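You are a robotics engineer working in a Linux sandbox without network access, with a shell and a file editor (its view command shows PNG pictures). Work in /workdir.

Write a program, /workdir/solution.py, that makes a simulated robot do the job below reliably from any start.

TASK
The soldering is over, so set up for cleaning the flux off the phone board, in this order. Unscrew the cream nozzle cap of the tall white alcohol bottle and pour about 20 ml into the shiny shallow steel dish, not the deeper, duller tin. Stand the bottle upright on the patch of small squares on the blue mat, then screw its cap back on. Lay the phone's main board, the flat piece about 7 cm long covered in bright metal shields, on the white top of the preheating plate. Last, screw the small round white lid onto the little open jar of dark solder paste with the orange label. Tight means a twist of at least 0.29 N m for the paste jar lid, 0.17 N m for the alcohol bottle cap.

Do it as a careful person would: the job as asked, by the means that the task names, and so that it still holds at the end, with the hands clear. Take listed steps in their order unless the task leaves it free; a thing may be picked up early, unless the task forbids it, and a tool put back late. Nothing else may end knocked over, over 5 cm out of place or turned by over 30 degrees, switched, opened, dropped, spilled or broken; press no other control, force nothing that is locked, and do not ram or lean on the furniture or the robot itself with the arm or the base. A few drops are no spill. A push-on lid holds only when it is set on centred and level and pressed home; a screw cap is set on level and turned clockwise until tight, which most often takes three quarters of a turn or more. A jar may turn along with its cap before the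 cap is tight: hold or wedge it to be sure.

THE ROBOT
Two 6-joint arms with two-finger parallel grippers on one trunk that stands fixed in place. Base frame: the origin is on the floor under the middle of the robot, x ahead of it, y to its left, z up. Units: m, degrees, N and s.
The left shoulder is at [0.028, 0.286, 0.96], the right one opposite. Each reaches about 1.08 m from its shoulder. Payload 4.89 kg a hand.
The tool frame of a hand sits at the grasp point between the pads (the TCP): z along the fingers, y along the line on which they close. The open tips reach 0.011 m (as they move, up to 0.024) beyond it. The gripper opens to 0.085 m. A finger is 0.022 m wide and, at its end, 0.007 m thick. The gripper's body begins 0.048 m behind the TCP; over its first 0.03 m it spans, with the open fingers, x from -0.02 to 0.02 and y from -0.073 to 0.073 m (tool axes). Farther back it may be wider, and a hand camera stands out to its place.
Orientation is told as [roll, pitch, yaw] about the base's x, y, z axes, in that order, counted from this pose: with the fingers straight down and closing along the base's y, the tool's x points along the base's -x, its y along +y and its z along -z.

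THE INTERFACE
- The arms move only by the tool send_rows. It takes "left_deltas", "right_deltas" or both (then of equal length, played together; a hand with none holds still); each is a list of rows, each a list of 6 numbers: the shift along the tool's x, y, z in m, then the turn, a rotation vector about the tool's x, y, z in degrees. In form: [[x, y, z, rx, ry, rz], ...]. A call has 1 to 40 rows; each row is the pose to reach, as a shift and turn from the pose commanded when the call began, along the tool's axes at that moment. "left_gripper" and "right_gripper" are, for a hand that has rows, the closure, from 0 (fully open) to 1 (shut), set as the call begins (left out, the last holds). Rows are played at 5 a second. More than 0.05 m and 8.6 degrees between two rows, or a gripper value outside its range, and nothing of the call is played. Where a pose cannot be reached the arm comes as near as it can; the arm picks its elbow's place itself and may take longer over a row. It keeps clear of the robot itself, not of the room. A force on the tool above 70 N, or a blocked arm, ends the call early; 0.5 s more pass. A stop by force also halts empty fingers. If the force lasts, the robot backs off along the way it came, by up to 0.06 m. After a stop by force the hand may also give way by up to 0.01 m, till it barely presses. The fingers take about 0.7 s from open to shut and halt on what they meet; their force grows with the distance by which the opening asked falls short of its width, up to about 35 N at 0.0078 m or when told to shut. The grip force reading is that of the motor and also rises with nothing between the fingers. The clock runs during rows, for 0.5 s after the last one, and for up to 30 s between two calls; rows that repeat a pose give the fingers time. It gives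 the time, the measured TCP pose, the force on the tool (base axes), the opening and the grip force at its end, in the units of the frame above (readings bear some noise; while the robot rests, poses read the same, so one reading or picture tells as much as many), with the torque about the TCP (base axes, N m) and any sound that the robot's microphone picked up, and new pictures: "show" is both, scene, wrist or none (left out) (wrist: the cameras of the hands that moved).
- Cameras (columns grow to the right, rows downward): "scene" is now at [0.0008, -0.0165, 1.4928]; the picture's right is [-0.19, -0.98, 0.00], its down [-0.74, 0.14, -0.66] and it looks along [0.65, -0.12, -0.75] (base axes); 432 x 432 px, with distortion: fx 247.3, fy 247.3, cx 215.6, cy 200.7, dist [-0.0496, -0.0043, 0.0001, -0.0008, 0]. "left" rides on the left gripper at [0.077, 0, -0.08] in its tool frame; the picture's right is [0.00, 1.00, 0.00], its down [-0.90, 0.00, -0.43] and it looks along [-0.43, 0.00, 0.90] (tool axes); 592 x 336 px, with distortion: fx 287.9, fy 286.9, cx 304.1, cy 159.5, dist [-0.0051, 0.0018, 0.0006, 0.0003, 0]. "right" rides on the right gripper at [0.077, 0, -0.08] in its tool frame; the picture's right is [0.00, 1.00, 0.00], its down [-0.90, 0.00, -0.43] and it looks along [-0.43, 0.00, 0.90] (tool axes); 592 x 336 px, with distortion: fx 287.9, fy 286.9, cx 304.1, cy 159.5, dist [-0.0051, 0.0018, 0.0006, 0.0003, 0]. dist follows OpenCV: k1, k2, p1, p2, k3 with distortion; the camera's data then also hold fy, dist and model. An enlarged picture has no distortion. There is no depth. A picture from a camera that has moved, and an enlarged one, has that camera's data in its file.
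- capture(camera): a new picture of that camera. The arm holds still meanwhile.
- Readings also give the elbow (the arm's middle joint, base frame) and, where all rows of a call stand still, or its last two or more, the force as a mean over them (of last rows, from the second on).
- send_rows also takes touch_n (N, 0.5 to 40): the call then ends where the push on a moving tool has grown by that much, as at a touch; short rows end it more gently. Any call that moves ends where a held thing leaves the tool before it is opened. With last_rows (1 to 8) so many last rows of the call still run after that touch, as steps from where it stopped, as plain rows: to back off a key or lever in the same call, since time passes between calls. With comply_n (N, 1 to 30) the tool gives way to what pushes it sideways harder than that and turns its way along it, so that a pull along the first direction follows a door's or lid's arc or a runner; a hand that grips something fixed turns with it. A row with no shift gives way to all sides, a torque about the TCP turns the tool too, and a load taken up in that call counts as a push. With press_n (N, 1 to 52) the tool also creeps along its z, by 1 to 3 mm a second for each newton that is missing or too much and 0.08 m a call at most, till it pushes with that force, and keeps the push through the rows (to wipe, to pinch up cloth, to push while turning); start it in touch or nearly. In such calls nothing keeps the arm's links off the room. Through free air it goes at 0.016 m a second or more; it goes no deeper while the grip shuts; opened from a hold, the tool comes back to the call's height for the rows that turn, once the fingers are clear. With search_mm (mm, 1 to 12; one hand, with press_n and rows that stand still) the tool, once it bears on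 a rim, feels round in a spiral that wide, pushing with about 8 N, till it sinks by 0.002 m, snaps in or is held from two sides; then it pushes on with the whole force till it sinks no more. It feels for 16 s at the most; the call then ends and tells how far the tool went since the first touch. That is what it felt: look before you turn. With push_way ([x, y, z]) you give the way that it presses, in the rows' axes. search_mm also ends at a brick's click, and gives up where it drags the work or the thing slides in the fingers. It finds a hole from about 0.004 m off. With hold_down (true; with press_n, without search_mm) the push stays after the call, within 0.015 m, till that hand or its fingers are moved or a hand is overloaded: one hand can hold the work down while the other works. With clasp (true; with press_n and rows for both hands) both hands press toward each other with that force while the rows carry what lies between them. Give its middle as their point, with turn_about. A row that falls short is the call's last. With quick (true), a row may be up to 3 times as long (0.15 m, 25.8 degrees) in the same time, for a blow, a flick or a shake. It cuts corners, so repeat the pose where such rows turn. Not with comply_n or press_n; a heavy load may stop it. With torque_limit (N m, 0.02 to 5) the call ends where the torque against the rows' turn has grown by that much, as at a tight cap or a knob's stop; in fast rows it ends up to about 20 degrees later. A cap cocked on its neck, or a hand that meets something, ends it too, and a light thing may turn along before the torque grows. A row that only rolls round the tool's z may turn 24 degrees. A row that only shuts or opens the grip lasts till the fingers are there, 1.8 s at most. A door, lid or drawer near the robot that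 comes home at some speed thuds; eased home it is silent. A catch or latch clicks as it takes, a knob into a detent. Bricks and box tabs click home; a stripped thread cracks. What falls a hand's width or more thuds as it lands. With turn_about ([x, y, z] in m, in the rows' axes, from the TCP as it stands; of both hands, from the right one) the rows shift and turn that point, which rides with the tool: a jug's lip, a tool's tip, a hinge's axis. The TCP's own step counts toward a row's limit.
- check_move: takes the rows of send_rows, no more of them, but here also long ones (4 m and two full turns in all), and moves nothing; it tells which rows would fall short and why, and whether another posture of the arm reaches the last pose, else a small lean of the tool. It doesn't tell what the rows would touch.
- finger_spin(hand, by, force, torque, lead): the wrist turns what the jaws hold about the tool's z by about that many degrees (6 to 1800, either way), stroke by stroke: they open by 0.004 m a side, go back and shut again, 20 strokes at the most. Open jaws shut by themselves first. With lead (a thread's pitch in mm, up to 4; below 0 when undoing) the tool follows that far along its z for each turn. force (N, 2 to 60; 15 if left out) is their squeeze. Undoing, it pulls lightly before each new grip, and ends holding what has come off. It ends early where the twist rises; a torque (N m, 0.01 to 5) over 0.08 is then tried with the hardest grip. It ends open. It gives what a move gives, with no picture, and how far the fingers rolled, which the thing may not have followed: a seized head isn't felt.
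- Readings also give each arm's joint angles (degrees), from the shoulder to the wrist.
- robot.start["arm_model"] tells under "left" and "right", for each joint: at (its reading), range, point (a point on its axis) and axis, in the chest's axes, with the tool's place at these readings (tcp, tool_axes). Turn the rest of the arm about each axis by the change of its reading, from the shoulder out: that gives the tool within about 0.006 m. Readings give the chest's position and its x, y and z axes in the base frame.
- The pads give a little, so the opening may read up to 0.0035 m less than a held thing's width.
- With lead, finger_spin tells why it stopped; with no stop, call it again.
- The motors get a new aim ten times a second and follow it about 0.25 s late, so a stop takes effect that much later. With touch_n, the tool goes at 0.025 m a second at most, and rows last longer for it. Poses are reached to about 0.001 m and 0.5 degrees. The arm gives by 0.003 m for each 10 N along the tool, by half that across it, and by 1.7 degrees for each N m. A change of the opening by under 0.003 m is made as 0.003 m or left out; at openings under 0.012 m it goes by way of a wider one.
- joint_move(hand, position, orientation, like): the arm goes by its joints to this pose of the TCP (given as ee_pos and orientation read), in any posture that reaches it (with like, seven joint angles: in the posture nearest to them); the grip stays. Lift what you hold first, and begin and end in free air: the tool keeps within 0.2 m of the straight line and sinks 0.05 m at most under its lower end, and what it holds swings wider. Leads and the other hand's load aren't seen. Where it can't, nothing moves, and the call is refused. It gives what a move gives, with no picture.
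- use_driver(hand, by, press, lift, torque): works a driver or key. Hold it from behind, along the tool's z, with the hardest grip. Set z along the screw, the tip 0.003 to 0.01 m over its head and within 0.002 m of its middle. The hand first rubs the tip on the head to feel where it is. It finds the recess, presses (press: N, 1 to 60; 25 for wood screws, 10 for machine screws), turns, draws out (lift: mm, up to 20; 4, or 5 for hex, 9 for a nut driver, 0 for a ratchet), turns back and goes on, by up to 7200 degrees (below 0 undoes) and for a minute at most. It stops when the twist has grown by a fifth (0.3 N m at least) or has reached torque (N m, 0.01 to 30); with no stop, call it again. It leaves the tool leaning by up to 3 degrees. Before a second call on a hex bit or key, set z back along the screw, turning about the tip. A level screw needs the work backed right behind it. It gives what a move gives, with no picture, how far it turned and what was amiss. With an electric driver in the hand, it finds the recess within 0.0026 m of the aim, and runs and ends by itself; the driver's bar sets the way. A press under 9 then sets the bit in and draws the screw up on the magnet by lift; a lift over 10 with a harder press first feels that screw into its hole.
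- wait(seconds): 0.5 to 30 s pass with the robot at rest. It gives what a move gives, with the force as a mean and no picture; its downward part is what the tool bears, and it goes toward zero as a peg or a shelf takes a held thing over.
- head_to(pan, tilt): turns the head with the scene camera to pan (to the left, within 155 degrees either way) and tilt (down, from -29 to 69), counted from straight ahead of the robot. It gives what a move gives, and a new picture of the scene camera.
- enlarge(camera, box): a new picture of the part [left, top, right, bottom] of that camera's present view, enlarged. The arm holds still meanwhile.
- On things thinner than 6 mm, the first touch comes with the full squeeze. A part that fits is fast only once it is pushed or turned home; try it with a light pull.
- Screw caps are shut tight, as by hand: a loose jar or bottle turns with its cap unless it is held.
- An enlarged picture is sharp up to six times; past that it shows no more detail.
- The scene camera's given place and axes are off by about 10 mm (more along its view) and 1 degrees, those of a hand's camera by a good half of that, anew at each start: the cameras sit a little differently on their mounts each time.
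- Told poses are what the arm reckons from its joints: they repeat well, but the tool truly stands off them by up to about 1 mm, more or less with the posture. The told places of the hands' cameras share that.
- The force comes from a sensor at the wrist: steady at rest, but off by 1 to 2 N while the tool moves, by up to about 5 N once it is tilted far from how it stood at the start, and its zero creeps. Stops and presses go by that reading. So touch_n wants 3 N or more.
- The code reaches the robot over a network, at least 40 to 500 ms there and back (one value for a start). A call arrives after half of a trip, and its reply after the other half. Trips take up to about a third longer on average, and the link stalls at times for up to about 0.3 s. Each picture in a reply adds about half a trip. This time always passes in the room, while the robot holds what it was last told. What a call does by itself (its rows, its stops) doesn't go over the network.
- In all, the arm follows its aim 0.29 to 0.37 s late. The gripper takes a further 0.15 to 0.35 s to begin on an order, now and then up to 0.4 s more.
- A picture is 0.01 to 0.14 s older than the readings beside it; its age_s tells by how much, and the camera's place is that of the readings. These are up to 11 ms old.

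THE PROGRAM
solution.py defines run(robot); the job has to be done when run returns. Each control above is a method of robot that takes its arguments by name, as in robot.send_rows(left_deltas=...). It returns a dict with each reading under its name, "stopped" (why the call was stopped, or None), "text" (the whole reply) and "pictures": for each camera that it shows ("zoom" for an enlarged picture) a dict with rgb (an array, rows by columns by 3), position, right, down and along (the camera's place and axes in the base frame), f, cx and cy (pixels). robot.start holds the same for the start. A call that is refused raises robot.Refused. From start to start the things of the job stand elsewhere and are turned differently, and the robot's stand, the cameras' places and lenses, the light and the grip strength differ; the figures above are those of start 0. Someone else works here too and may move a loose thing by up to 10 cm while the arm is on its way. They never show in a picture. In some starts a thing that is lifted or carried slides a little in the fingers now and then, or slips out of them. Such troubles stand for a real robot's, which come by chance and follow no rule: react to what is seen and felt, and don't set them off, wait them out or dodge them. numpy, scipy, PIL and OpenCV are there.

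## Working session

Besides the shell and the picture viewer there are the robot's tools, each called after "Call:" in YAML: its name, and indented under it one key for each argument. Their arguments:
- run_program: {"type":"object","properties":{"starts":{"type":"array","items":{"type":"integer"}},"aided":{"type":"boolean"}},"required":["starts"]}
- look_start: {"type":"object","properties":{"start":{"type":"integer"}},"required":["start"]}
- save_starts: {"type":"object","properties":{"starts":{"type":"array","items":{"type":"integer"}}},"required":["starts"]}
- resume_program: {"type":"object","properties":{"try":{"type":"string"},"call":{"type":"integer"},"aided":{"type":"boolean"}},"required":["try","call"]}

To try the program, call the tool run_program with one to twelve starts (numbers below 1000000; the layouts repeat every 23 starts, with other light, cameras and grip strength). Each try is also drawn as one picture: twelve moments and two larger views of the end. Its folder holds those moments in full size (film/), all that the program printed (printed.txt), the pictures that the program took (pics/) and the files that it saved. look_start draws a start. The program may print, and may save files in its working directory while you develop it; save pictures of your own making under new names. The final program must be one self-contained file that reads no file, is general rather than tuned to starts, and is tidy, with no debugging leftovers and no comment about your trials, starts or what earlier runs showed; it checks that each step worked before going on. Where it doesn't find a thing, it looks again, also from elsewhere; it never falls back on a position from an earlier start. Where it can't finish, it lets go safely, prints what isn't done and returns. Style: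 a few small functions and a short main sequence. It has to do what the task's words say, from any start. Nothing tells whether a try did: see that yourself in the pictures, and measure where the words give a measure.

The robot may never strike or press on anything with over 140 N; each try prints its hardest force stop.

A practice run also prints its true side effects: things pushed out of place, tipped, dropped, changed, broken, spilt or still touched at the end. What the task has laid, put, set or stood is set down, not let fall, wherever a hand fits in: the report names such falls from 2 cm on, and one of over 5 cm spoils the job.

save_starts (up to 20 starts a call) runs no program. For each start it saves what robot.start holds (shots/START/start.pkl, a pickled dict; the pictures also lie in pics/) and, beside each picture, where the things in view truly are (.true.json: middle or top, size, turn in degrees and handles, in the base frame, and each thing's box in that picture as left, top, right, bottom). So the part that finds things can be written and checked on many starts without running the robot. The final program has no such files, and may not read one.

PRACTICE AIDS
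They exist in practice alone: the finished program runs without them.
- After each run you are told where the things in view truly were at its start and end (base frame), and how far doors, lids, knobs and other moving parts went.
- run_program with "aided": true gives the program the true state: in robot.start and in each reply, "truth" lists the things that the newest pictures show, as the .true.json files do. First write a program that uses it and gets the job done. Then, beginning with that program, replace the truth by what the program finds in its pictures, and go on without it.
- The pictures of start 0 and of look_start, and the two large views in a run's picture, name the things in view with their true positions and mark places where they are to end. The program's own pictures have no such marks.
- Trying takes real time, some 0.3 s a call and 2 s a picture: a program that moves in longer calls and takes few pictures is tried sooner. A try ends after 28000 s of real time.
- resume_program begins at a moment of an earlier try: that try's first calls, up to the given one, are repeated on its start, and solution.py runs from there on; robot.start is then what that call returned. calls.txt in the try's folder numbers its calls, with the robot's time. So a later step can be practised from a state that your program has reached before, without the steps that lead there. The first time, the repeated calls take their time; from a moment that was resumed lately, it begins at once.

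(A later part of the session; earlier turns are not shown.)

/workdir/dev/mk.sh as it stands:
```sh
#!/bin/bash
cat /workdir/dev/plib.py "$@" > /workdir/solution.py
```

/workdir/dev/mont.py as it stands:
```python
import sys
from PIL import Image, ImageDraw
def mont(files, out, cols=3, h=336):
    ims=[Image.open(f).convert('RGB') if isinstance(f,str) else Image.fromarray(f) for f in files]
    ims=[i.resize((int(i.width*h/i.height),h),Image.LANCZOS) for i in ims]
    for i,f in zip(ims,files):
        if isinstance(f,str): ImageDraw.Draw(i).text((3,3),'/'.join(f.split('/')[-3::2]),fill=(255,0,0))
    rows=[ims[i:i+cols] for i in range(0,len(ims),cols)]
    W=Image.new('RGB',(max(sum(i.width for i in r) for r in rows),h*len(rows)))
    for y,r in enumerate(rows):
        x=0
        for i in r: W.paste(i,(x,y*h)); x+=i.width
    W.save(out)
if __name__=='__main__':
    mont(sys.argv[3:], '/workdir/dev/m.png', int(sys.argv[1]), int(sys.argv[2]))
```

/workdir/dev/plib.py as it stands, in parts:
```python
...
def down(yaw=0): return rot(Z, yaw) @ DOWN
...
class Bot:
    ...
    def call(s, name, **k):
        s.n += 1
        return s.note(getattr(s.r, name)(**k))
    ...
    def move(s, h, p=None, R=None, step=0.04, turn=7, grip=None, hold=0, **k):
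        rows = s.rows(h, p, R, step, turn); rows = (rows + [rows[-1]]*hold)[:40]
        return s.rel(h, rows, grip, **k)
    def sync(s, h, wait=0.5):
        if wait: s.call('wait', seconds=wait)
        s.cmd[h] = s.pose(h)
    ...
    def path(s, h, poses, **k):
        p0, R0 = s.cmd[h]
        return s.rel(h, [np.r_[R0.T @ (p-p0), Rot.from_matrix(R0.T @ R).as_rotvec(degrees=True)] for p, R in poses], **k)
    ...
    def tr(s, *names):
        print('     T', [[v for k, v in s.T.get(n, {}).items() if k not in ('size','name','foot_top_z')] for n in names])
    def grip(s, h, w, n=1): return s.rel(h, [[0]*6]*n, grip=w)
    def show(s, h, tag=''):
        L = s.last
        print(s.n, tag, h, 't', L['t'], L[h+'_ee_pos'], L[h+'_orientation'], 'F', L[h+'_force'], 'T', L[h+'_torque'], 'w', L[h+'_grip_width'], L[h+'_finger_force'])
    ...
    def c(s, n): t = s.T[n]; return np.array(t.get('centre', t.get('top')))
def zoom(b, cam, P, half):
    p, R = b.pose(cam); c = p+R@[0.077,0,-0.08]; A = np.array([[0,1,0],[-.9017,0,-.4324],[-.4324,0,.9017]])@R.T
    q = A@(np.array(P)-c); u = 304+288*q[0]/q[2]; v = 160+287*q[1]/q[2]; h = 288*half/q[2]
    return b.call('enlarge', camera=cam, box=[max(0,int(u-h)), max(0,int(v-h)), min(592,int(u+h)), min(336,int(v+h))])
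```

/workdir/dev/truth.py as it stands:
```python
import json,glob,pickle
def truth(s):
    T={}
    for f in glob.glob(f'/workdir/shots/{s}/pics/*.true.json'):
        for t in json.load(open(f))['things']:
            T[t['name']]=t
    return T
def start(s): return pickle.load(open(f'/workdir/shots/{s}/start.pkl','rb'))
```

View /workdir/dev/m.png

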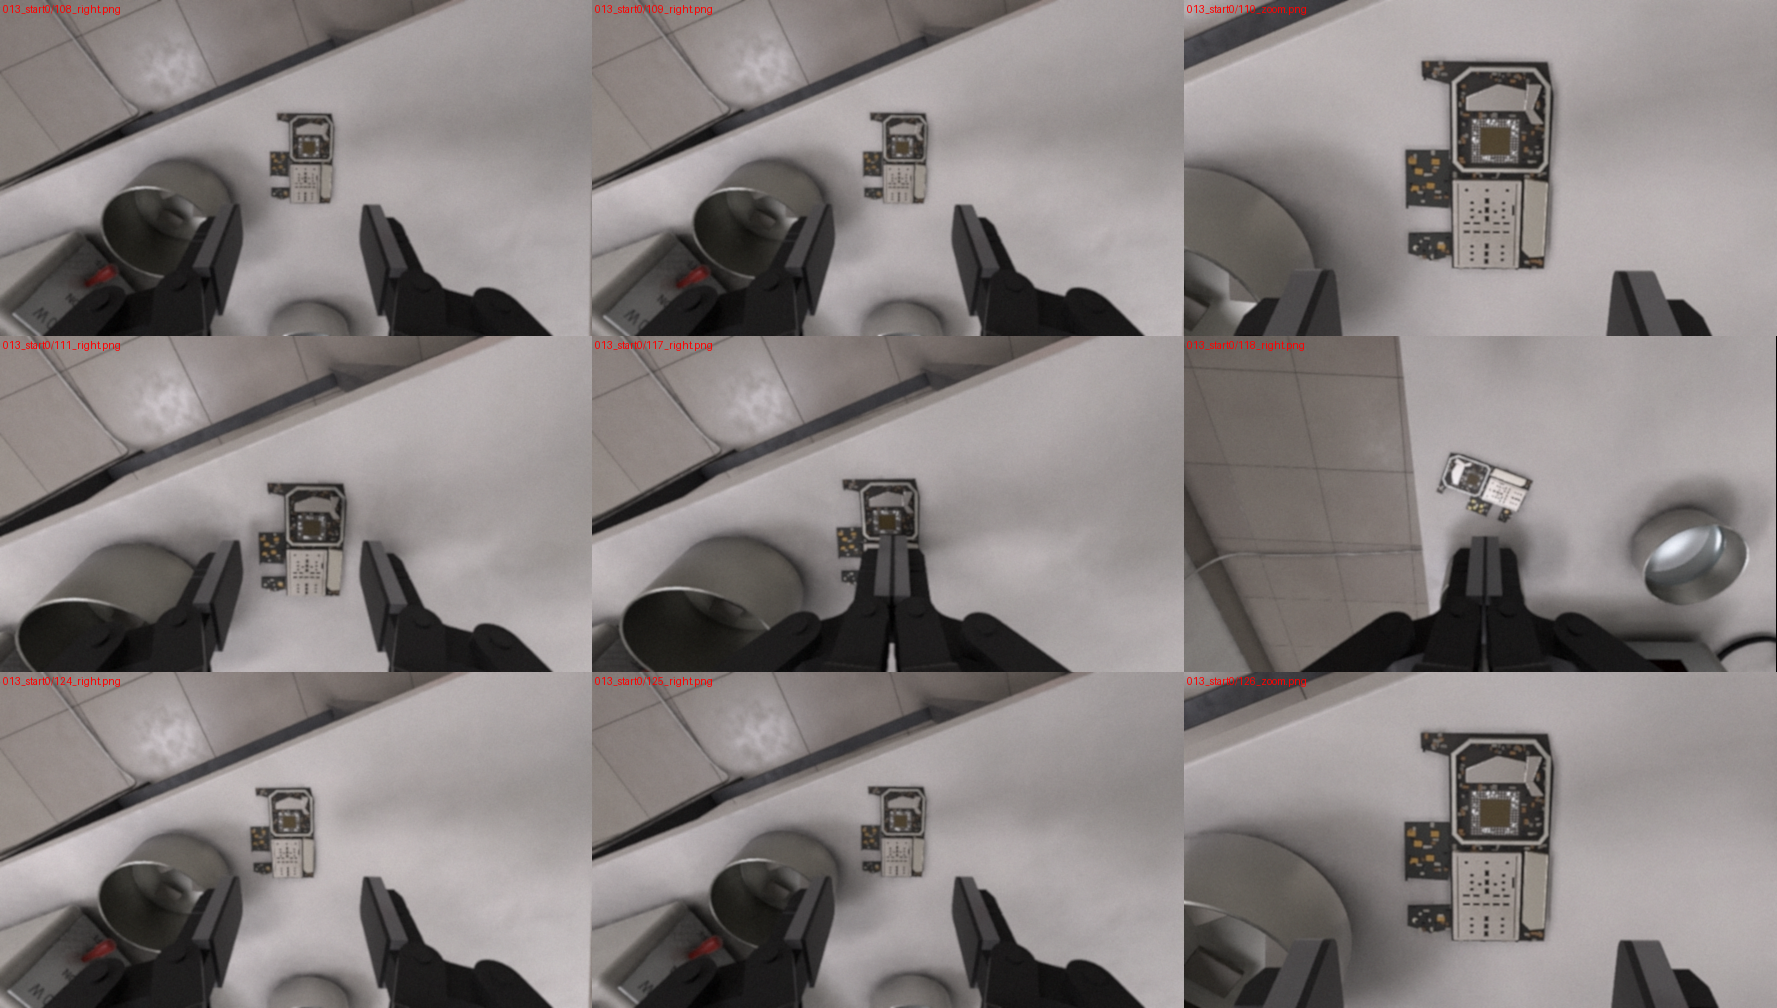

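```bash
cd /workdir && cat > dev/p8.py <<'EOF'
def at(P, z): return np.array([P[0], P[1], z])
def reach(w): return -0.0332+np.sqrt(0.0573**2-(w/2-0.0065)**2)
def hd(az): return np.array([np.cos(np.radians(az)), np.sin(np.radians(az)), 0])
def natural(h, P, dec):
    s = 1 if h == 'right' else -1; d = np.array(P[:2])-[0.06, -0.42*s]
    return np.degrees(np.arctan2(d[1], d[0])+s*np.arccos((0.127+0.25*np.cos(np.radians(dec)))/np.linalg.norm(d)))
def run(robot):
    b = Bot(robot); N = 'phone main board'; P = b.c(N)
    al = -100; V = P-0.075*hd(al)
    b.move('right', at(P, 0.95))
    for W, depth, sq in ((0.04, 0.002, 0.006), (0.062, 0.002, 0.006), (0.062, 0.002, 0.009), (0.04, 0.002, 0.008)):
        b.call('capture', camera='right'); print('---', W, depth, sq); b.tr(N)
        P = b.c(N); y = (b.T[N]['yaw']+(90 if W < 0.05 else 0)+90) % 180-90
        b.move('right', at(P, 0.90), down(y), grip=W+0.012)
        b.move('right', at(P, 0.78), step=0.02); b.move('right', at(P, 0.755), step=0.001, touch_n=4); b.sync('right'); b.show('right', 'touch')
        b.move('right', at(P, 0.75+reach(W)-depth)); b.grip('right', W-sq); b.show('right', 'board'); b.tr(N)
        b.move('right', at(P, 0.79), step=0.004, show='wrist'); b.tr(N); b.show('right', 'up'); zoom(b, 'right', at(P, 0.768), 0.04)
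        for a in (15, -15, 15, -15, 0):
            b.move('right', at(P, 0.79+abs(a)/1000+a/1000), down(y+a), turn=8, step=0.03)
        b.tr(N); b.show('right', 'shaken'); zoom(b, 'right', at(P, 0.768), 0.04)
        b.move('right', at(P, 0.76), step=0.001, touch_n=4); b.show('right', 'put'); b.tr(N); b.grip('right', W+0.012); b.move('right', at(P, 0.90), step=0.02)
EOF
dev/mk.sh dev/p8.py; cd dev; python - <<'EOF'
from truth import *
import numpy as np
for s in range(23):
    T=truth(s); G=np.array(T['mat screw grid']['top'])
    r=lambda n: np.round((np.array(T[n]['centre'])-G)[:2],3).tolist() if n in T else None
    print(s,G[:2],'B',r('alcohol bottle'),'D',r('steel dipping dish'),'P',r('phone main board'),T.get('phone main board',{}).get('yaw'),'J',r('solder paste jar'),'L',r('paste jar lid'))
EOF
```

```text
0 [0.549 0.074] B [-0.081, -0.187] D [0.076, -0.183] P [0.021, -0.332] -22.0 J [-0.017, 0.008] L [-0.029, 0.066]
1 [0.549 0.124] B [-0.05, -0.22] D [0.069, -0.19] P [-0.001, -0.299] -141.0 J [-0.122, 0.034] L [-0.029, 0.066]
2 [0.549 0.124] B [-0.096, -0.156] D [0.097, -0.202] P [0.026, -0.111] 175.0 J [-0.09, -0.016] L None
3 [0.549 0.174] B [0.086, -0.185] D [0.08, -0.094] P [-0.074, -0.236] 124.0 J [-0.124, -0.009] L None
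4 [0.599 0.124] B [0.019, -0.169] D [-0.081, -0.162] P [0.008, -0.236] -17.0 J [0.063, 0.003] L [-0.029, 0.066]
5 [0.549 0.124] B [-0.116, -0.213] D [0.062, -0.165] P [-0.06, -0.275] -43.0 J [0.043, 0.016] L [-0.029, 0.066]
6 [0.549 0.174] B [-0.019, -0.089] D [0.09, -0.096] P [0.04, -0.196] 110.0 J [-0.012, 0.013] L [-0.029, 0.066]
7 [0.499 0.124] B [-0.072, -0.112] D [0.09, -0.208] P [0.016, -0.289] 127.0 J [-0.06, 0.004] L [-0.029, 0.066]
8 [0.549 0.174] B [-0.084, -0.222] D [-0.001, -0.317] P [-0.123, -0.293] 132.0 J [-0.109, -0.018] L [-0.029, 0.066]
9 [0.549 0.174] B [-0.011, -0.104] D [0.016, -0.236] P [-0.079, -0.234] -44.0 J [-0.094, -0.028] L [-0.029, 0.066]
10 [0.499 0.074] B [-0.119, -0.146] D [0.064, -0.176] P [0.015, -0.32] -146.0 J [0.051, 0.02] L [-0.029, 0.066]
11 [0.549 0.124] B [-0.051, -0.302] D [0.111, -0.194] P [0.023, -0.316] 62.0 J [-0.123, 0.003] L [-0.029, 0.066]
12 [0.549 0.074] B [-0.099, -0.14] D [0.075, -0.14] P [-0.035, -0.314] 38.0 J [0.034, 0.019] L None
13 [0.599 0.174] B [-0.072, -0.236] D [0.094, -0.224] P [-0.069, -0.161] -113.0 J [-0.011, -0.025] L None
14 [0.499 0.124] B [-0.117, -0.204] D [0.0, -0.339] P [-0.008, -0.242] -42.0 J [0.056, 0.062] L None
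15 [0.549 0.174] B [0.029, -0.189] D [0.114, -0.22] P [-0.114, -0.098] -170.0 J [-0.007, -0.007] L None
16 [0.549 0.174] B [-0.009, -0.16] D [0.071, -0.145] P [-0.099, -0.112] 61.0 J [0.044, 0.005] L None
17 [0.499 0.124] B [-0.079, -0.178] D [0.115, -0.161] P [-0.049, -0.254] 49.0 J [0.077, -0.015] L None
18 [0.499 0.124] B [-0.094, -0.283] D [0.069, -0.182] P [-0.023, -0.147] 20.0 J [0.044, 0.06] L [-0.029, 0.066]
19 [0.499 0.124] B [-0.093, -0.099] D [0.114, -0.103] P [-0.014, -0.238] 39.0 J [0.003, 0.011] L [-0.029, 0.066]
20 [0.549 0.174] B [-0.054, -0.105] D [0.068, -0.144] P [-0.049, -0.317] -58.0 J [-0.113, -0.028] L [-0.029, 0.066]
21 [0.599 0.174] B [-0.08, -0.307] D [0.081, -0.164] P [-0.014, -0.311] 166.0 J [0.055, 0.055] L [-0.029, 0.066]
22 [0.549 0.124] B [-0.088, -0.283] D [0.092, -0.108] P [-0.097, -0.127] -152.0 J [0.068, -0.001] L [-0.029, 0.066]
```

Call:
run_program:
  starts: [12,19]
  aided: true

```text
start 12: the program ran to its end; ended at 121 s after 73 calls; force stops 0; side effects: none; picture: runs/014_start12/film.png
truly, at the start (base frame, m): alcohol bottle middle [0.45, -0.066, 0.803], turned -95.0 degrees; steel dipping dish middle [0.624, -0.066, 0.764], turned -134.0 degrees; mat screw grid top [0.549, 0.074, 0.753], turned -90.0 degrees; phone main board middle [0.514, -0.24, 0.751], turned 38.0 degrees; preheating plate top top [0.805, -0.16, 0.829], turned -90.0 degrees; solder paste jar middle [0.583, 0.093, 0.768], turned 163.0 degrees; scrap tin middle [0.655, -0.26, 0.768], turned -90.0 degrees; preheating plate switch middle [0.717, -0.24, 0.775], turned to -0.0 degrees (shut 0.0, open 44.0); scrap shield middle [0.643, -0.253, 0.755], turned -120.0 degrees; scrap shield middle [0.655, -0.274, 0.755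], turned 0.0 degrees; scrap shield middle [0.667, -0.253, 0.755], turned 120.0 degrees; plate temperature dial middle [0.72, -0.184, 0.779], turned to 0.0 degrees (shut 0.0, open 270.0); alcohol bottle cap middle [0.45, -0.066, 0.865], turned -95.0 degrees; phone battery middle [0.567, 0.22, 0.76], turned -91.0 degrees; opened phone middle [0.579, 0.218, 0.757], turned -91.0 degrees; marker pen cap middle [0.653, 0.222, 0.757], turned -1.0 degrees
truly, at the end (base frame, m): alcohol bottle middle [0.45, -0.066, 0.803], turned -95.0 degrees; steel dipping dish middle [0.624, -0.066, 0.764], turned -134.0 degrees; mat screw grid top [0.549, 0.074, 0.753], turned -90.0 degrees; phone main board middle [0.519, -0.227, 0.751], turned 38.0 degrees; preheating plate top top [0.805, -0.16, 0.829], turned -90.0 degrees; solder paste jar middle [0.583, 0.093, 0.768], turned 163.0 degrees; alcohol bottle cap middle [0.45, -0.066, 0.865], turned -95.0 degrees; scrap tin middle [0.655, -0.26, 0.768], turned -90.0 degrees; scrap shield middle [0.667, -0.253, 0.755], turned 120.0 degrees; preheating plate switch middle [0.717, -0.24, 0.775], turned to -0.0 degrees (shut 0.0, open 44.0); plate temperature dial middle [0.72, -0.184, 0.779], turned to 0.0 degrees (shut 0.0, open 270.0); preheating plate middle [0.804, -0.16, 0.789], turned -90.0 degrees; phone battery middle [0.567, 0.22, 0.76], turned -91.0 degrees; opened phone middle [0.579, 0.218, 0.757], turned -91.0 degrees; marker pen cap middle [0.653, 0.222, 0.757], turned -1.0 degrees; marker pen middle [0.653, 0.172, 0.757], turned -1.0 degrees
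truly, parts that move: preheating plate switch turns from 0 (shut) to 44 (open) degrees: -0 at the start, -0 to -0 on the way, -0 at the end; plate temperature dial turns from 0 (shut) to 270 (open) degrees: 0 at the start, 0 to 0 on the way, 0 at the end
]
   stopped 27 stopped in row 5 (right hand): the held thing left the tool; the commanded pose is now the measured one
     T [[[0.514, -0.236, 0.751], 38.0, 0]]
27 up right t 46.1 [0.5151, -0.2377, 0.7818] [0.0, -0.1, 38.0] F [0.7, -0.5, 0.1] T [0.06, 0.14, 0.0] w 0.0556 0.0
     T [[[0.514, -0.236, 0.751], 38.0, 0]]
33 shaken right t 53.4 [0.5159, -0.2377, 0.7898] [0.0, 0.1, 37.9] F [0.4, -0.3, 0.2] T [0.05, 0.06, 0.0] w 0.0556 0.2
35 put right t 58.4 [0.5164, -0.2375, 0.7726] [0.2, 0.1, 38.0] F [0.7, 0.4, 0.9] T [0.0, 0.12, 0.0] w 0.0556 0.8
     T [[[0.514, -0.236, 0.751], 38.0, 0]]
--- 0.062 0.002 0.009
     T [[[0.514, -0.236, 0.751], 38.0, 0]]
42 touch right t 70.5 [0.5138, -0.2366, 0.7652] [-0.2, -0.3, 38.0] F [0.4, -0.5, 1.5] T [0.05, 0.1, 0.02] w 0.0748 0.3
44 board right t 73.5 [0.5149, -0.2359, 0.7719] [0.7, -0.1, 38.1] F [-0.7, -0.4, 13.6] T [0.37, 0.24, -0.02] w 0.0552 11.7
     T [[[0.514, -0.234, 0.752], 38.0, 1]]
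   stopped 45 stopped in row 5 (right hand): the held thing left the tool; the commanded pose is now the measured one
     T [[[0.512, -0.232, 0.751], 38.0, 0]]
45 up right t 74.9 [0.5136, -0.2355, 0.7817] [-0.1, 0.0, 38.0] F [0.2, -0.4, -0.1] T [0.05, 0.06, -0.01] w 0.0524 0.1
     T [[[0.512, -0.232, 0.751], 38.0, 0]]
51 shaken right t 82.2 [0.5143, -0.2363, 0.7899] [0.0, -0.2, 37.8] F [0.8, 0.1, 0.5] T [-0.01, 0.14, 0.0] w 0.0524 0.1
53 put right t 87.1 [0.5142, -0.2363, 0.7734] [0.0, -0.1, 37.8] F [0.8, 0.1, 1.6] T [0.02, 0.14, 0.0] w 0.0524 0.5
     T [[[0.512, -0.232, 0.751], 38.0, 0]]
--- 0.04 0.002 0.008
     T [[[0.511, -0.232, 0.751], 38.0, 0]]
60 touch right t 100.5 [0.5109, -0.2317, 0.7706] [-0.1, -0.2, -51.7] F [0.3, -0.5, 0.2] T [0.07, 0.08, 0.0] w 0.0524 0.1
   stopped 62 stopped in row 1 (right hand): the held thing left the tool; the commanded pose is now the measured one
62 board right t 103.4 [0.5115, -0.2318, 0.7741] [0.5, -0.1, -51.6] F [-0.4, -0.2, 2.3] T [0.03, -0.01, -0.02] w 0.03 0.2
     T [[[0.518, -0.228, 0.751], 38.0, 0]]
     T [[[0.519, -0.227, 0.751], 38.0, 0]]
63 up right t 105.0 [0.511, -0.2318, 0.7896] [0.6, -0.1, -51.6] F [0.8, -0.7, 0.3] T [0.07, 0.14, 0.0] w 0.0332 0.0
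     T [[[0.519, -0.227, 0.751], 38.0, 0]]
69 shaken right t 112.4 [0.5113, -0.2315, 0.7894] [-0.2, 0.2, -52.2] F [0.1, -0.1, 0.1] T [0.01, 0.02, -0.01] w 0.0332 0.2
71 put right t 117.0 [0.5118, -0.2318, 0.7742] [-0.2, 0.2, -52.2] F [0.5, -0.3, 1.9] T [0.07, 0.05, -0.01] w 0.0332 0.5
     T [[[0.519, -0.227, 0.751], 38.0, 0]]

start 19: the program ran to its end; ended at 118 s after 73 calls; force stops 0; side effects: none; picture: runs/014_start19/film.png
truly, at the start (base frame, m): alcohol bottle middle [0.406, 0.025, 0.803], turned 50.0 degrees; steel dipping dish middle [0.613, 0.021, 0.764], turned 136.0 degrees; mat screw grid top [0.499, 0.124, 0.753], turned -90.0 degrees; phone main board middle [0.485, -0.114, 0.751], turned 39.0 degrees; preheating plate top top [0.755, -0.11, 0.829], turned -90.0 degrees; solder paste jar middle [0.502, 0.135, 0.768], turned 137.0 degrees; preheating plate switch middle [0.667, -0.19, 0.775], turned to -0.0 degrees (shut 0.0, open 44.0); scrap tin middle [0.605, -0.21, 0.768], turned -90.0 degrees; scrap shield middle [0.605, -0.224, 0.755], turned 0.0 degrees; scrap shield middle [0.617, -0.203, 0.755], turned 120.0 degrees; scrap shield middle [0.593, -0.203, 0.755], turned -120.0 degrees; alcohol bottle cap middle [0.406, 0.025, 0.865], turned 50.0 degrees; plate temperature dial middle [0.67, -0.134, 0.779], turned to 0.0 degrees (shut 0.0, open 270.0); paste jar lid middle [0.47, 0.19, 0.757], turned -90.0 degrees; phone battery middle [0.517, 0.27, 0.76], turned -91.0 degrees; opened phone middle [0.529, 0.268, 0.757], turned -91.0 degrees
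truly, at the end (base frame, m): alcohol bottle middle [0.406, 0.025, 0.803], turned 50.0 degrees; steel dipping dish middle [0.613, 0.021, 0.764], turned 136.0 degrees; mat screw grid top [0.499, 0.124, 0.753], turned -90.0 degrees; phone main board middle [0.486, -0.104, 0.751], turned 40.0 degrees; preheating plate top top [0.755, -0.11, 0.829], turned -90.0 degrees; solder paste jar middle [0.502, 0.135, 0.768], turned 137.0 degrees; alcohol bottle cap middle [0.406, 0.025, 0.865], turned 50.0 degrees; scrap tin middle [0.605, -0.21, 0.768], turned -90.0 degrees; scrap shield middle [0.617, -0.203, 0.755], turned 120.0 degrees; scrap shield middle [0.605, -0.224, 0.755], turned 0.0 degrees; plate temperature dial middle [0.67, -0.134, 0.779], turned to 0.0 degrees (shut 0.0, open 270.0); preheating plate switch middle [0.667, -0.19, 0.775], turned to -0.0 degrees (shut 0.0, open 44.0); preheating plate middle [0.754, -0.11, 0.789], turned -90.0 degrees; paste jar lid middle [0.47, 0.19, 0.757], turned -90.0 degrees; phone battery middle [0.517, 0.27, 0.76], turned -91.0 degrees; opened phone middle [0.529, 0.268, 0.757], turned -91.0 degrees
truly, parts that move: preheating plate switch turns from 0 (shut) to 44 (open) degrees: -0 at the start, -0 to -0 on the way, -0 at the end; plate temperature dial turns from 0 (shut) to 270 (open) degrees: 0 at the start, 0 to 0 on the way, 0 at the end
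, 1]]
   stopped 27 stopped in row 4 (right hand): the held thing left the tool; the commanded pose is now the measured one
     T [[[0.485, -0.111, 0.751], 40.0, 0]]
27 up right t 45.3 [0.4859, -0.1126, 0.781] [0.1, -0.1, 40.0] F [-0.1, -0.1, 0.0] T [0.02, 0.0, 0.0] w 0.056 0.0
     T [[[0.485, -0.111, 0.751], 40.0, 0]]
33 shaken right t 52.4 [0.4858, -0.1131, 0.7905] [0.1, 0.1, 40.1] F [0.1, 0.1, 0.3] T [-0.03, 0.01, 0.03] w 0.056 0.1
35 put right t 57.5 [0.4861, -0.1131, 0.7724] [0.2, 0.1, 40.0] F [-0.2, 0.0, 1.2] T [0.06, 0.0, 0.01] w 0.056 0.4
     T [[[0.486, -0.111, 0.751], 40.0, 0]]
--- 0.062 0.002 0.009
     T [[[0.485, -0.111, 0.751], 40.0, 0]]
42 touch right t 69.4 [0.4849, -0.1109, 0.7649] [-0.1, -0.3, 40.0] F [-0.1, -0.3, 1.1] T [0.07, 0.03, 0.01] w 0.0739 0.5
44 board right t 72.4 [0.486, -0.1108, 0.7717] [0.5, -0.3, 40.1] F [0.4, -2.5, 12.5] T [0.3, 0.28, 0.02] w 0.0552 12.2
     T [[[0.485, -0.109, 0.752], 41.0, 1]]
   stopped 45 stopped in row 4 (right hand): the held thing left the tool; the commanded pose is now the measured one
     T [[[0.483, -0.107, 0.751], 40.0, 0]]
45 up right t 73.5 [0.4851, -0.1107, 0.779] [-0.3, -0.3, 40.1] F [-0.1, -0.3, 0.1] T [0.03, 0.03, -0.01] w 0.0528 0.1
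     T [[[0.483, -0.107, 0.751], 40.0, 0]]
51 shaken right t 80.6 [0.4854, -0.1111, 0.7901] [0.2, 0.1, 40.0] F [-0.1, 0.0, 0.1] T [-0.01, -0.02, 0.03] w 0.0528 0.2
53 put right t 85.5 [0.4853, -0.1109, 0.7728] [0.3, 0.1, 40.0] F [0.1, -0.2, 1.1] T [0.1, -0.01, 0.02] w 0.0528 0.6
     T [[[0.483, -0.107, 0.751], 40.0, 0]]
--- 0.04 0.002 0.008
     T [[[0.483, -0.107, 0.751], 40.0, 0]]
60 touch right t 98.7 [0.4823, -0.1069, 0.7707] [0.0, -0.2, -50.0] F [0.0, -0.3, 0.8] T [0.03, -0.01, 0.04] w 0.052 0.0
   stopped 62 stopped in row 1 (right hand): the held thing left the tool; the commanded pose is now the measured one
62 board right t 101.4 [0.4836, -0.1066, 0.7743] [0.3, -0.2, -49.9] F [-0.1, -0.2, 1.3] T [0.05, 0.0, 0.02] w 0.032 0.2
     T [[[0.486, -0.105, 0.751], 40.0, 0]]
     T [[[0.486, -0.105, 0.751], 40.0, 0]]
63 up right t 102.9 [0.4836, -0.1065, 0.7894] [0.3, -0.2, -49.9] F [-0.1, -0.2, 0.1] T [0.03, 0.01, -0.01] w 0.032 0.0
     T [[[0.486, -0.105, 0.751], 40.0, 0]]
69 shaken right t 110.0 [0.4831, -0.1069, 0.7899] [0.0, 0.2, -50.1] F [0.1, -0.5, 0.4] T [0.07, 0.01, 0.03] w 0.032 0.0
71 put right t 114.5 [0.4835, -0.1069, 0.7744] [0.0, 0.2, -50.1] F [-0.2, -0.2, 1.5] T [0.03, -0.02, 0.01] w 0.032 0.0
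     T [[[0.486, -0.105, 0.751], 40.0, 0]]
```

```bash
cd /workdir && cat runs/014_start12/printed.txt runs/014_start19/printed.txt | grep -v touch | cut -c1-160; cd dev; python mont.py 3 336 $(ls ../runs/014_start12/pics/*zoom.png | head -6)
```

```text
--- 0.04 0.002 0.006
     T [[[0.514, -0.24, 0.751], 38.0, 0]]
   stopped 8 stopped in row 1 (right hand): the held thing left the tool; the commanded pose is now the measured one
8 board right t 13.4 [0.5141, -0.24, 0.7742] [0.4, 0.0, -52.0] F [1.1, 0.5, 0.9] T [-0.12, 0.17, -0.01] w 0.0328 0.1
     T [[[0.516, -0.238, 0.751], 38.0, 0]]
     T [[[0.516, -0.238, 0.751], 38.0, 0]]
9 up right t 15.0 [0.5139, -0.2399, 0.7893] [0.3, 0.0, -52.1] F [0.4, 0.2, -0.3] T [-0.03, 0.09, -0.01] w 0.0328 0.1
     T [[[0.516, -0.238, 0.751], 38.0, 0]]
15 shaken right t 22.5 [0.5141, -0.2395, 0.7894] [-0.2, 0.0, -51.9] F [0.4, -0.2, 0.3] T [0.04, 0.08, 0.0] w 0.0328 0.1
17 put right t 27.1 [0.5142, -0.2398, 0.7744] [-0.2, 0.0, -51.9] F [0.3, -0.4, 1.2] T [0.07, 0.03, 0.0] w 0.0328 0.0
     T [[[0.516, -0.238, 0.751], 38.0, 0]]
--- 0.062 0.002 0.006
     T [[[0.516, -0.238, 0.751], 38.0, 0]]
26 board right t 44.8 [0.5162, -0.238, 0.7711] [0.5, -0.1, 38.1] F [-0.8, -1.7, 13.6] T [0.27, 0.34, 0.04] w 0.0573 8.0
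     T [[[0.516, -0.237, 0.752], 38.0, 1]]
   stopped 27 stopped in row 5 (right hand): the held thing left the tool; the commanded pose is now the measured one
     T [[[0.514, -0.236, 0.751], 38.0, 0]]
27 up right t 46.1 [0.5151, -0.2377, 0.7818] [0.0, -0.1, 38.0] F [0.7, -0.5, 0.1] T [0.06, 0.14, 0.0] w 0.0556 0.0
     T [[[0.514, -0.236, 0.751], 38.0, 0]]
33 shaken right t 53.4 [0.5159, -0.2377, 0.7898] [0.0, 0.1, 37.9] F [0.4, -0.3, 0.2] T [0.05, 0.06, 0.0] w 0.0556 0.2
35 put right t 58.4 [0.5164, -0.2375, 0.7726] [0.2, 0.1, 38.0] F [0.7, 0.4, 0.9] T [0.0, 0.12, 0.0] w 0.0556 0.8
     T [[[0.514, -0.236, 0.751], 38.0, 0]]
--- 0.062 0.002 0.009
     T [[[0.514, -0.236, 0.751], 38.0, 0]]
44 board right t 73.5 [0.5149, -0.2359, 0.7719] [0.7, -0.1, 38.1] F [-0.7, -0.4, 13.6] T [0.37, 0.24, -0.02] w 0.0552 11.7
     T [[[0.514, -0.234, 0.752], 38.0, 1]]
   stopped 45 stopped in row 5 (right hand): the held thing left the tool; the commanded pose is now the measured one
     T [[[0.512, -0.232, 0.751], 38.0, 0]]
45 up right t 74.9 [0.5136, -0.2355, 0.7817] [-0.1, 0.0, 38.0] F [0.2, -0.4, -0.1] T [0.05, 0.06, -0.01] w 0.0524 0.1
     T [[[0.512, -0.232, 0.751], 38.0, 0]]
51 shaken right t 82.2 [0.5143, -0.2363, 0.7899] [0.0, -0.2, 37.8] F [0.8, 0.1, 0.5] T [-0.01, 0.14, 0.0] w 0.0524 0.1
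53 put right t 87.1 [0.5142, -0.2363, 0.7734] [0.0, -0.1, 37.8] F [0.8, 0.1, 1.6] T [0.02, 0.14, 0.0] w 0.0524 0.5
     T [[[0.512, -0.232, 0.751], 38.0, 0]]
--- 0.04 0.002 0.008
     T [[[0.511, -0.232, 0.751], 38.0, 0]]
   stopped 62 stopped in row 1 (right hand): the held thing left the tool; the commanded pose is now the measured one
62 board right t 103.4 [0.5115, -0.2318, 0.7741] [0.5, -0.1, -51.6] F [-0.4, -0.2, 2.3] T [0.03, -0.01, -0.02] w 0.03 0.2
     T [[[0.518, -0.228, 0.751], 38.0, 0]]
     T [[[0.519, -0.227, 0.751], 38.0, 0]]
63 up right t 105.0 [0.511, -0.2318, 0.7896] [0.6, -0.1, -51.6] F [0.8, -0.7, 0.3] T [0.07, 0.14, 0.0] w 0.0332 0.0
     T [[[0.519, -0.227, 0.751], 38.0, 0]]
69 shaken right t 112.4 [0.5113, -0.2315, 0.7894] [-0.2, 0.2, -52.2] F [0.1, -0.1, 0.1] T [0.01, 0.02, -0.01] w 0.0332 0.2
71 put right t 117.0 [0.5118, -0.2318, 0.7742] [-0.2, 0.2, -52.2] F [0.5, -0.3, 1.9] T [0.07, 0.05, -0.01] w 0.0332 0.5
     T [[[0.519, -0.227, 0.751], 38.0, 0]]
--- 0.04 0.002 0.006
     T [[[0.485, -0.114, 0.751], 39.0, 0]]
8 board right t 14.1 [0.485, -0.1143, 0.7735] [-0.3, 0.1, -50.8] F [-1.5, -1.0, 7.6] T [0.0, 0.09, 0.03] w 0.0368 9.6
     T [[[0.485, -0.114, 0.751], 40.0, 0]]
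   stopped 9 stopped in row 4 (right hand): the held thing left the tool; the commanded pose is now the measured one
     T [[[0.486, -0.113, 0.751], 40.0, 0]]
9 up right t 15.3 [0.4847, -0.1144, 0.7837] [-0.2, 0.1, -50.8] F [0.0, -0.2, 0.2] T [0.02, 0.01, 0.01] w 0.0328 0.2
     T [[[0.486, -0.113, 0.751], 40.0, 0]]
15 shaken right t 22.4 [0.4849, -0.1138, 0.7898] [-0.1, 0.0, -50.9] F [-0.1, 0.1, 0.5] T [-0.01, 0.0, 0.0] w 0.0328 0.0
17 put right t 27.0 [0.4848, -0.1137, 0.7754] [-0.2, 0.0, -51.0] F [0.0, -0.4, 1.2] T [0.03, 0.0, 0.03] w 0.0328 0.1
     T [[[0.486, -0.112, 0.751], 40.0, 0]]
--- 0.062 0.002 0.006
     T [[[0.486, -0.113, 0.751], 40.0, 0]]
26 board right t 44.0 [0.4871, -0.113, 0.7708] [0.5, -0.2, 40.1] F [-0.5, -2.3, 10.9] T [0.28, 0.27, 0.05] w 0.0579 5.9
     T [[[0.487, -0.112, 0.752], 40.0, 1]]
   stopped 27 stopped in row 4 (right hand): the held thing left the tool; the commanded pose is now the measured one
     T [[[0.485, -0.111, 0.751], 40.0, 0]]
27 up right t 45.3 [0.4859, -0.1126, 0.781] [0.1, -0.1, 40.0] F [-0.1, -0.1, 0.0] T [0.02, 0.0, 0.0] w 0.056 0.0
     T [[[0.485, -0.111, 0.751], 40.0, 0]]
33 shaken right t 52.4 [0.4858, -0.1131, 0.7905] [0.1, 0.1, 40.1] F [0.1, 0.1, 0.3] T [-0.03, 0.01, 0.03] w 0.056 0.1
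35 put right t 57.5 [0.4861, -0.1131, 0.7724] [0.2, 0.1, 40.0] F [-0.2, 0.0, 1.2] T [0.06, 0.0, 0.01] w 0.056 0.4
     T [[[0.486, -0.111, 0.751], 40.0, 0]]
--- 0.062 0.002 0.009
     T [[[0.485, -0.111, 0.751], 40.0, 0]]
44 board right t 72.4 [0.486, -0.1108, 0.7717] [0.5, -0.3, 40.1] F [0.4, -2.5, 12.5] T [0.3, 0.28, 0.02] w 0.0552 12.2
     T [[[0.485, -0.109, 0.752], 41.0, 1]]
   stopped 45 stopped in row 4 (right hand): the held thing left the tool; the commanded pose is now the measured one
     T [[[0.483, -0.107, 0.751], 40.0, 0]]
45 up right t 73.5 [0.4851, -0.1107, 0.779] [-0.3, -0.3, 40.1] F [-0.1, -0.3, 0.1] T [0.03, 0.03, -0.01] w 0.0528 0.1
     T [[[0.483, -0.107, 0.751], 40.0, 0]]
51 shaken right t 80.6 [0.4854, -0.1111, 0.7901] [0.2, 0.1, 40.0] F [-0.1, 0.0, 0.1] T [-0.01, -0.02, 0.03] w 0.0528 0.2
53 put right t 85.5 [0.4853, -0.1109, 0.7728] [0.3, 0.1, 40.0] F [0.1, -0.2, 1.1] T [0.1, -0.01, 0.02] w 0.0528 0.6
     T [[[0.483, -0.107, 0.751], 40.0, 0]]
--- 0.04 0.002 0.008
     T [[[0.483, -0.107, 0.751], 40.0, 0]]
   stopped 62 stopped in row 1 (right hand): the held thing left the tool; the commanded pose is now the measured one
62 board right t 101.4 [0.4836, -0.1066, 0.7743] [0.3, -0.2, -49.9] F [-0.1, -0.2, 1.3] T [0.05, 0.0, 0.02] w 0.032 0.2
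     T [[[0.486, -0.105, 0.751], 40.0, 0]]
     T [[[0.486, -0.105, 0.751], 40.0, 0]]
63 up right t 102.9 [0.4836, -0.1065, 0.7894] [0.3, -0.2, -49.9] F [-0.1, -0.2, 0.1] T [0.03, 0.01, -0.01] w 0.032 0.0
     T [[[0.486, -0.105, 0.751], 40.0, 0]]
69 shaken right t 110.0 [0.4831, -0.1069, 0.7899] [0.0, 0.2, -50.1] F [0.1, -0.5, 0.4] T [0.07, 0.01, 0.03] w 0.032 0.0
71 put right t 114.5 [0.4835, -0.1069, 0.7744] [0.0, 0.2, -50.1] F [-0.2, -0.2, 1.5] T [0.03, -0.02, 0.01] w 0.032 0.0
     T [[[0.486, -0.105, 0.751], 40.0, 0]]
```

View /workdir/dev/m.png

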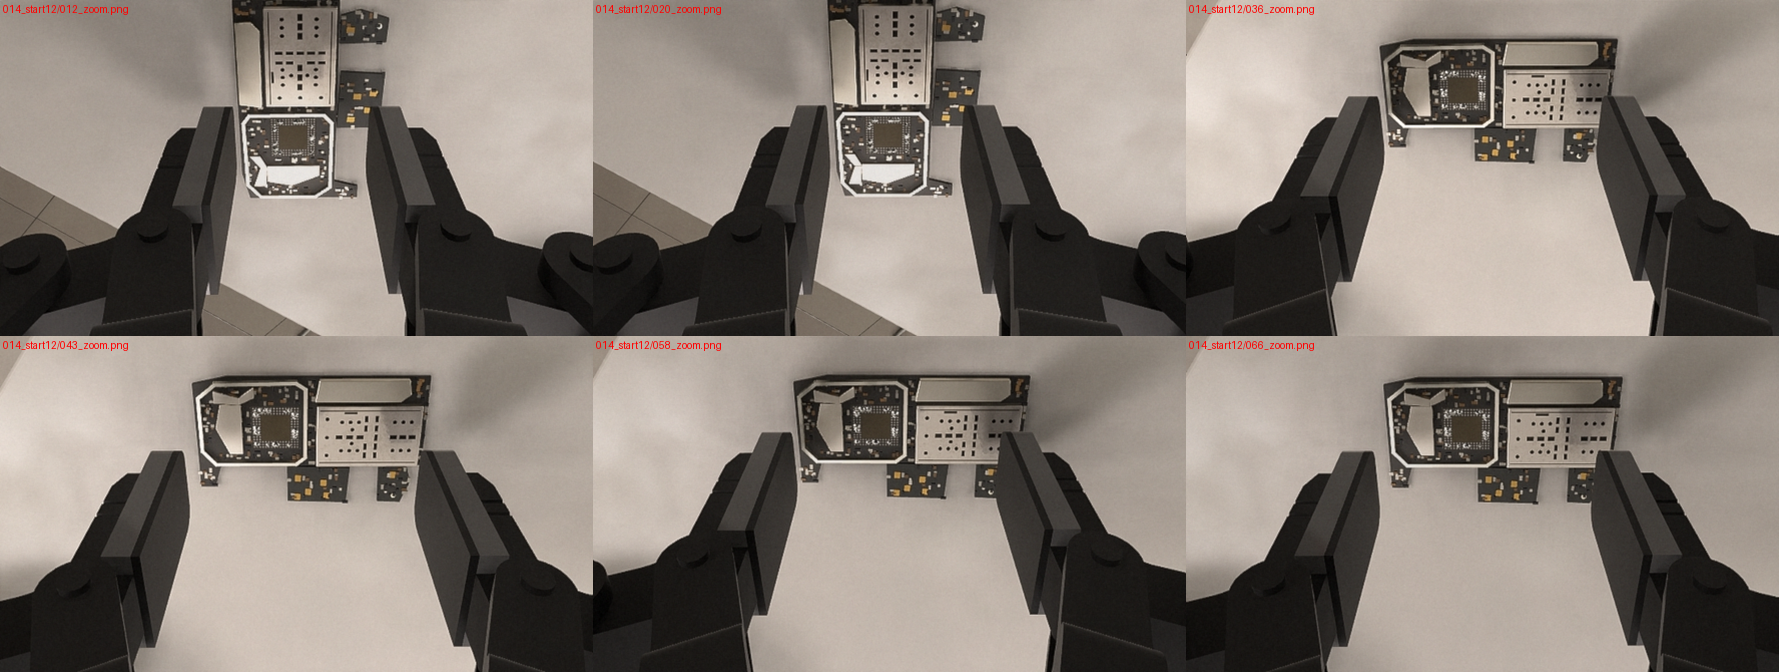

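```bash
cd /workdir && cat > dev/p8.py <<'EOF'
def at(P, z): return np.array([P[0], P[1], z])
def reach(w): return -0.0332+np.sqrt(0.0573**2-(w/2-0.0065)**2)
def hd(az): return np.array([np.cos(np.radians(az)), np.sin(np.radians(az)), 0])
def run(robot):
    import io, contextlib
    b = Bot(robot); N = 'phone main board'; P = b.c(N); P0 = P.copy()
    b.move('right', at(P, 0.95)); out = open('out.txt', 'w')
    st = lambda: f"z {b.last['right_ee_pos'][2]} F {b.last['right_force'][2]} w {b.last['right_grip_width']} f {b.last['right_finger_force']} h {b.c(N)[2]} |"
    for off, floor, ask in ((0, -0.001, 0.0395), (0, -0.001, 0.0385), (0, -0.001, 0.0375), (0, -0.001, 0.0365), (0, -0.003, 0.0375), (0.0043, 0, 0.030), (0.0043, 0, 0.028), (0.0043, 0, 0.026), (0.0043, 0, 0.024), (0.0043, 0, 0.022), (0.0043, 0, 0.019)):
      with contextlib.redirect_stdout(io.StringIO()):
        yaw = b.T[N]['yaw']; P = b.c(N)-off*hd(yaw); y = (yaw+180) % 180-90; W = 0.03 if off else 0.04
        b.move('right', at(P, 0.80), down(y), grip=W+0.008, show='wrist')
        b.move('right', at(P, 0.75+reach(W)+floor), step=0.006); s = st(); b.grip('right', ask); s += st()
        b.move('right', at(P, 0.785), step=0.004); s += st()
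        b.path('right', [(at(P, 0.785), down(y+a)) for a in (8, 16, 8, 0, -8, -16, -8, 0)*3]); s += st()
        b.move('right', at(P, 0.7745), step=0.004); b.grip('right', W+0.008); b.move('right', at(P, 0.80), step=0.02)
        print(off, floor, ask, s, file=out, flush=True)
EOF
dev/mk.sh dev/p8.py
```

```text
(no output)
```

Call:
run_program:
  starts: [12]
  aided: true

```text
start 12: the program ran to its end; ended at 172 s after 89 calls; force stops 0; side effects: none; picture: runs/015_start12/film.png
truly, at the start (base frame, m): alcohol bottle middle [0.45, -0.066, 0.803], turned -95.0 degrees; steel dipping dish middle [0.624, -0.066, 0.764], turned -134.0 degrees; mat screw grid top [0.549, 0.074, 0.753], turned -90.0 degrees; phone main board middle [0.514, -0.24, 0.751], turned 38.0 degrees; preheating plate top top [0.805, -0.16, 0.829], turned -90.0 degrees; solder paste jar middle [0.583, 0.093, 0.768], turned 163.0 degrees; scrap tin middle [0.655, -0.26, 0.768], turned -90.0 degrees; preheating plate switch middle [0.717, -0.24, 0.775], turned to -0.0 degrees (shut 0.0, open 44.0); scrap shield middle [0.643, -0.253, 0.755], turned -120.0 degrees; scrap shield middle [0.655, -0.274, 0.755], turned 0.0 degrees; scrap shield middle [0.667, -0.253, 0.755], turned 120.0 degrees; plate temperature dial middle [0.72, -0.184, 0.779], turned to 0.0 degrees (shut 0.0, open 270.0); alcohol bottle cap middle [0.45, -0.066, 0.865], turned -95.0 degrees; phone battery middle [0.567, 0.22, 0.76], turned -91.0 degrees; opened phone middle [0.579, 0.218, 0.757], turned -91.0 degrees; marker pen cap middle [0.653, 0.222, 0.757], turned -1.0 degrees
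truly, at the end (base frame, m): alcohol bottle middle [0.45, -0.066, 0.803], turned -95.0 degrees; steel dipping dish middle [0.624, -0.066, 0.764], turned -134.0 degrees; mat screw grid top [0.549, 0.074, 0.753], turned -90.0 degrees; phone main board middle [0.528, -0.229, 0.751], turned 39.0 degrees; preheating plate top top [0.805, -0.16, 0.829], turned -90.0 degrees; solder paste jar middle [0.583, 0.093, 0.768], turned 163.0 degrees; scrap tin middle [0.655, -0.26, 0.768], turned -90.0 degrees; alcohol bottle cap middle [0.45, -0.066, 0.865], turned -95.0 degrees; preheating plate switch middle [0.717, -0.24, 0.775], turned to -0.0 degrees (shut 0.0, open 44.0); plate temperature dial middle [0.72, -0.184, 0.779], turned to 0.0 degrees (shut 0.0, open 270.0); preheating plate middle [0.804, -0.16, 0.789], turned -90.0 degrees; phone battery middle [0.567, 0.22, 0.76], turned -91.0 degrees; opened phone middle [0.579, 0.218, 0.757], turned -91.0 degrees; marker pen cap middle [0.653, 0.222, 0.757], turned -1.0 degrees; marker pen middle [0.653, 0.172, 0.757], turned -1.0 degrees; purple screwdriver middle [0.671, 0.203, 0.757], turned 2.0 degrees
truly, parts that move: preheating plate switch turns from 0 (shut) to 44 (open) degrees: -0 at the start, -0 to -0 on the way, -0 at the end; plate temperature dial turns from 0 (shut) to 270 (open) degrees: 0 at the start, 0 to 0 on the way, 0 at the end
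```

```bash
cd /workdir && cat runs/015_start12/out.txt
```

```text
0 -0.001 0.0395 z 0.7713 F 0.9 w 0.048 f 0.1 h 0.751 |z 0.7726 F 3.6 w 0.0392 f 0.2 h 0.751 |z 0.7845 F -0.3 w 0.0392 f 0.0 h 0.751 |z 0.7845 F 0.1 w 0.0392 f 0.2 h 0.751 |
0 -0.001 0.0385 z 0.7715 F 0.2 w 0.048 f 0.1 h 0.751 |z 0.7727 F 4.0 w 0.0388 f 1.9 h 0.751 |z 0.7844 F 0.4 w 0.0388 f 1.5 h 0.763 |z 0.7846 F 0.2 w 0.0388 f 0.9 h 0.763 |
0 -0.001 0.0375 z 0.7711 F 1.3 w 0.0484 f 0.3 h 0.751 |z 0.7727 F 4.5 w 0.0384 f 3.3 h 0.751 |z 0.7842 F 0.0 w 0.0384 f 2.4 h 0.763 |z 0.7844 F 0.1 w 0.0384 f 2.4 h 0.763 |
0 -0.001 0.0365 z 0.7712 F 1.2 w 0.048 f 0.0 h 0.751 |z 0.7727 F 3.4 w 0.0384 f 6.9 h 0.751 |z 0.7843 F -0.3 w 0.0384 f 6.4 h 0.763 |z 0.7848 F 0.3 w 0.0379 f 5.2 h 0.763 |
0 -0.003 0.0375 z 0.7712 F 7.0 w 0.0484 f 1.0 h 0.751 |z 0.7732 F 17.1 w 0.0364 f 33.3 h 0.751 |z 0.7737 F 1.7 w 0.0379 f 0.3 h 0.751 |z 0.7847 F 0.0 w 0.0379 f 0.0 h 0.751 |
0.0043 0 0.03 z 0.7738 F 2.2 w 0.0379 f 0.4 h 0.751 |z 0.7743 F 3.5 w 0.03 f 0.1 h 0.751 |z 0.7845 F 0.0 w 0.03 f 0.1 h 0.751 |z 0.7847 F 0.2 w 0.03 f 0.1 h 0.751 |
0.0043 0 0.028 z 0.7737 F 1.4 w 0.0379 f 0.1 h 0.751 |z 0.7747 F 3.4 w 0.028 f 0.3 h 0.751 |z 0.7849 F -0.1 w 0.028 f 0.1 h 0.751 |z 0.7851 F 0.2 w 0.028 f 0.1 h 0.751 |
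0.0043 0 0.026 z 0.7735 F 1.2 w 0.0379 f 0.3 h 0.751 |z 0.7748 F 3.7 w 0.026 f 0.3 h 0.751 |z 0.7848 F 0.3 w 0.026 f 0.1 h 0.751 |z 0.7847 F 0.7 w 0.026 f 0.0 h 0.751 |
0.0043 0 0.024 z 0.7738 F 0.4 w 0.0379 f 0.0 h 0.751 |z 0.7752 F 4.7 w 0.0244 f 2.7 h 0.751 |z 0.7848 F 0.4 w 0.0239 f 0.0 h 0.751 |z 0.785 F 0.6 w 0.0239 f 0.1 h 0.751 |
0.0043 0 0.022 z 0.7737 F 0.9 w 0.0379 f 0.1 h 0.751 |z 0.776 F 6.8 w 0.0232 f 3.9 h 0.751 |z 0.7843 F -0.1 w 0.022 f 0.0 h 0.751 |z 0.7853 F 0.1 w 0.022 f 0.1 h 0.751 |
0.0043 0 0.019 z 0.7736 F 1.5 w 0.0379 f 0.1 h 0.751 |z 0.7767 F 9.0 w 0.0192 f 0.1 h 0.751 |z 0.7849 F 0.0 w 0.0192 f 0.1 h 0.751 |z 0.7852 F -0.3 w 0.0192 f 0.1 h 0.751 |
```

```bash
cd /workdir/dev; python mont.py 3 336 ../runs/006_start0/pics/{098_right,106_right,115_right,123_right,132_right,140_right}.png ../runs/007_start0/pics/{004,017,026}_zoom.png
```

```text
(no output)
```

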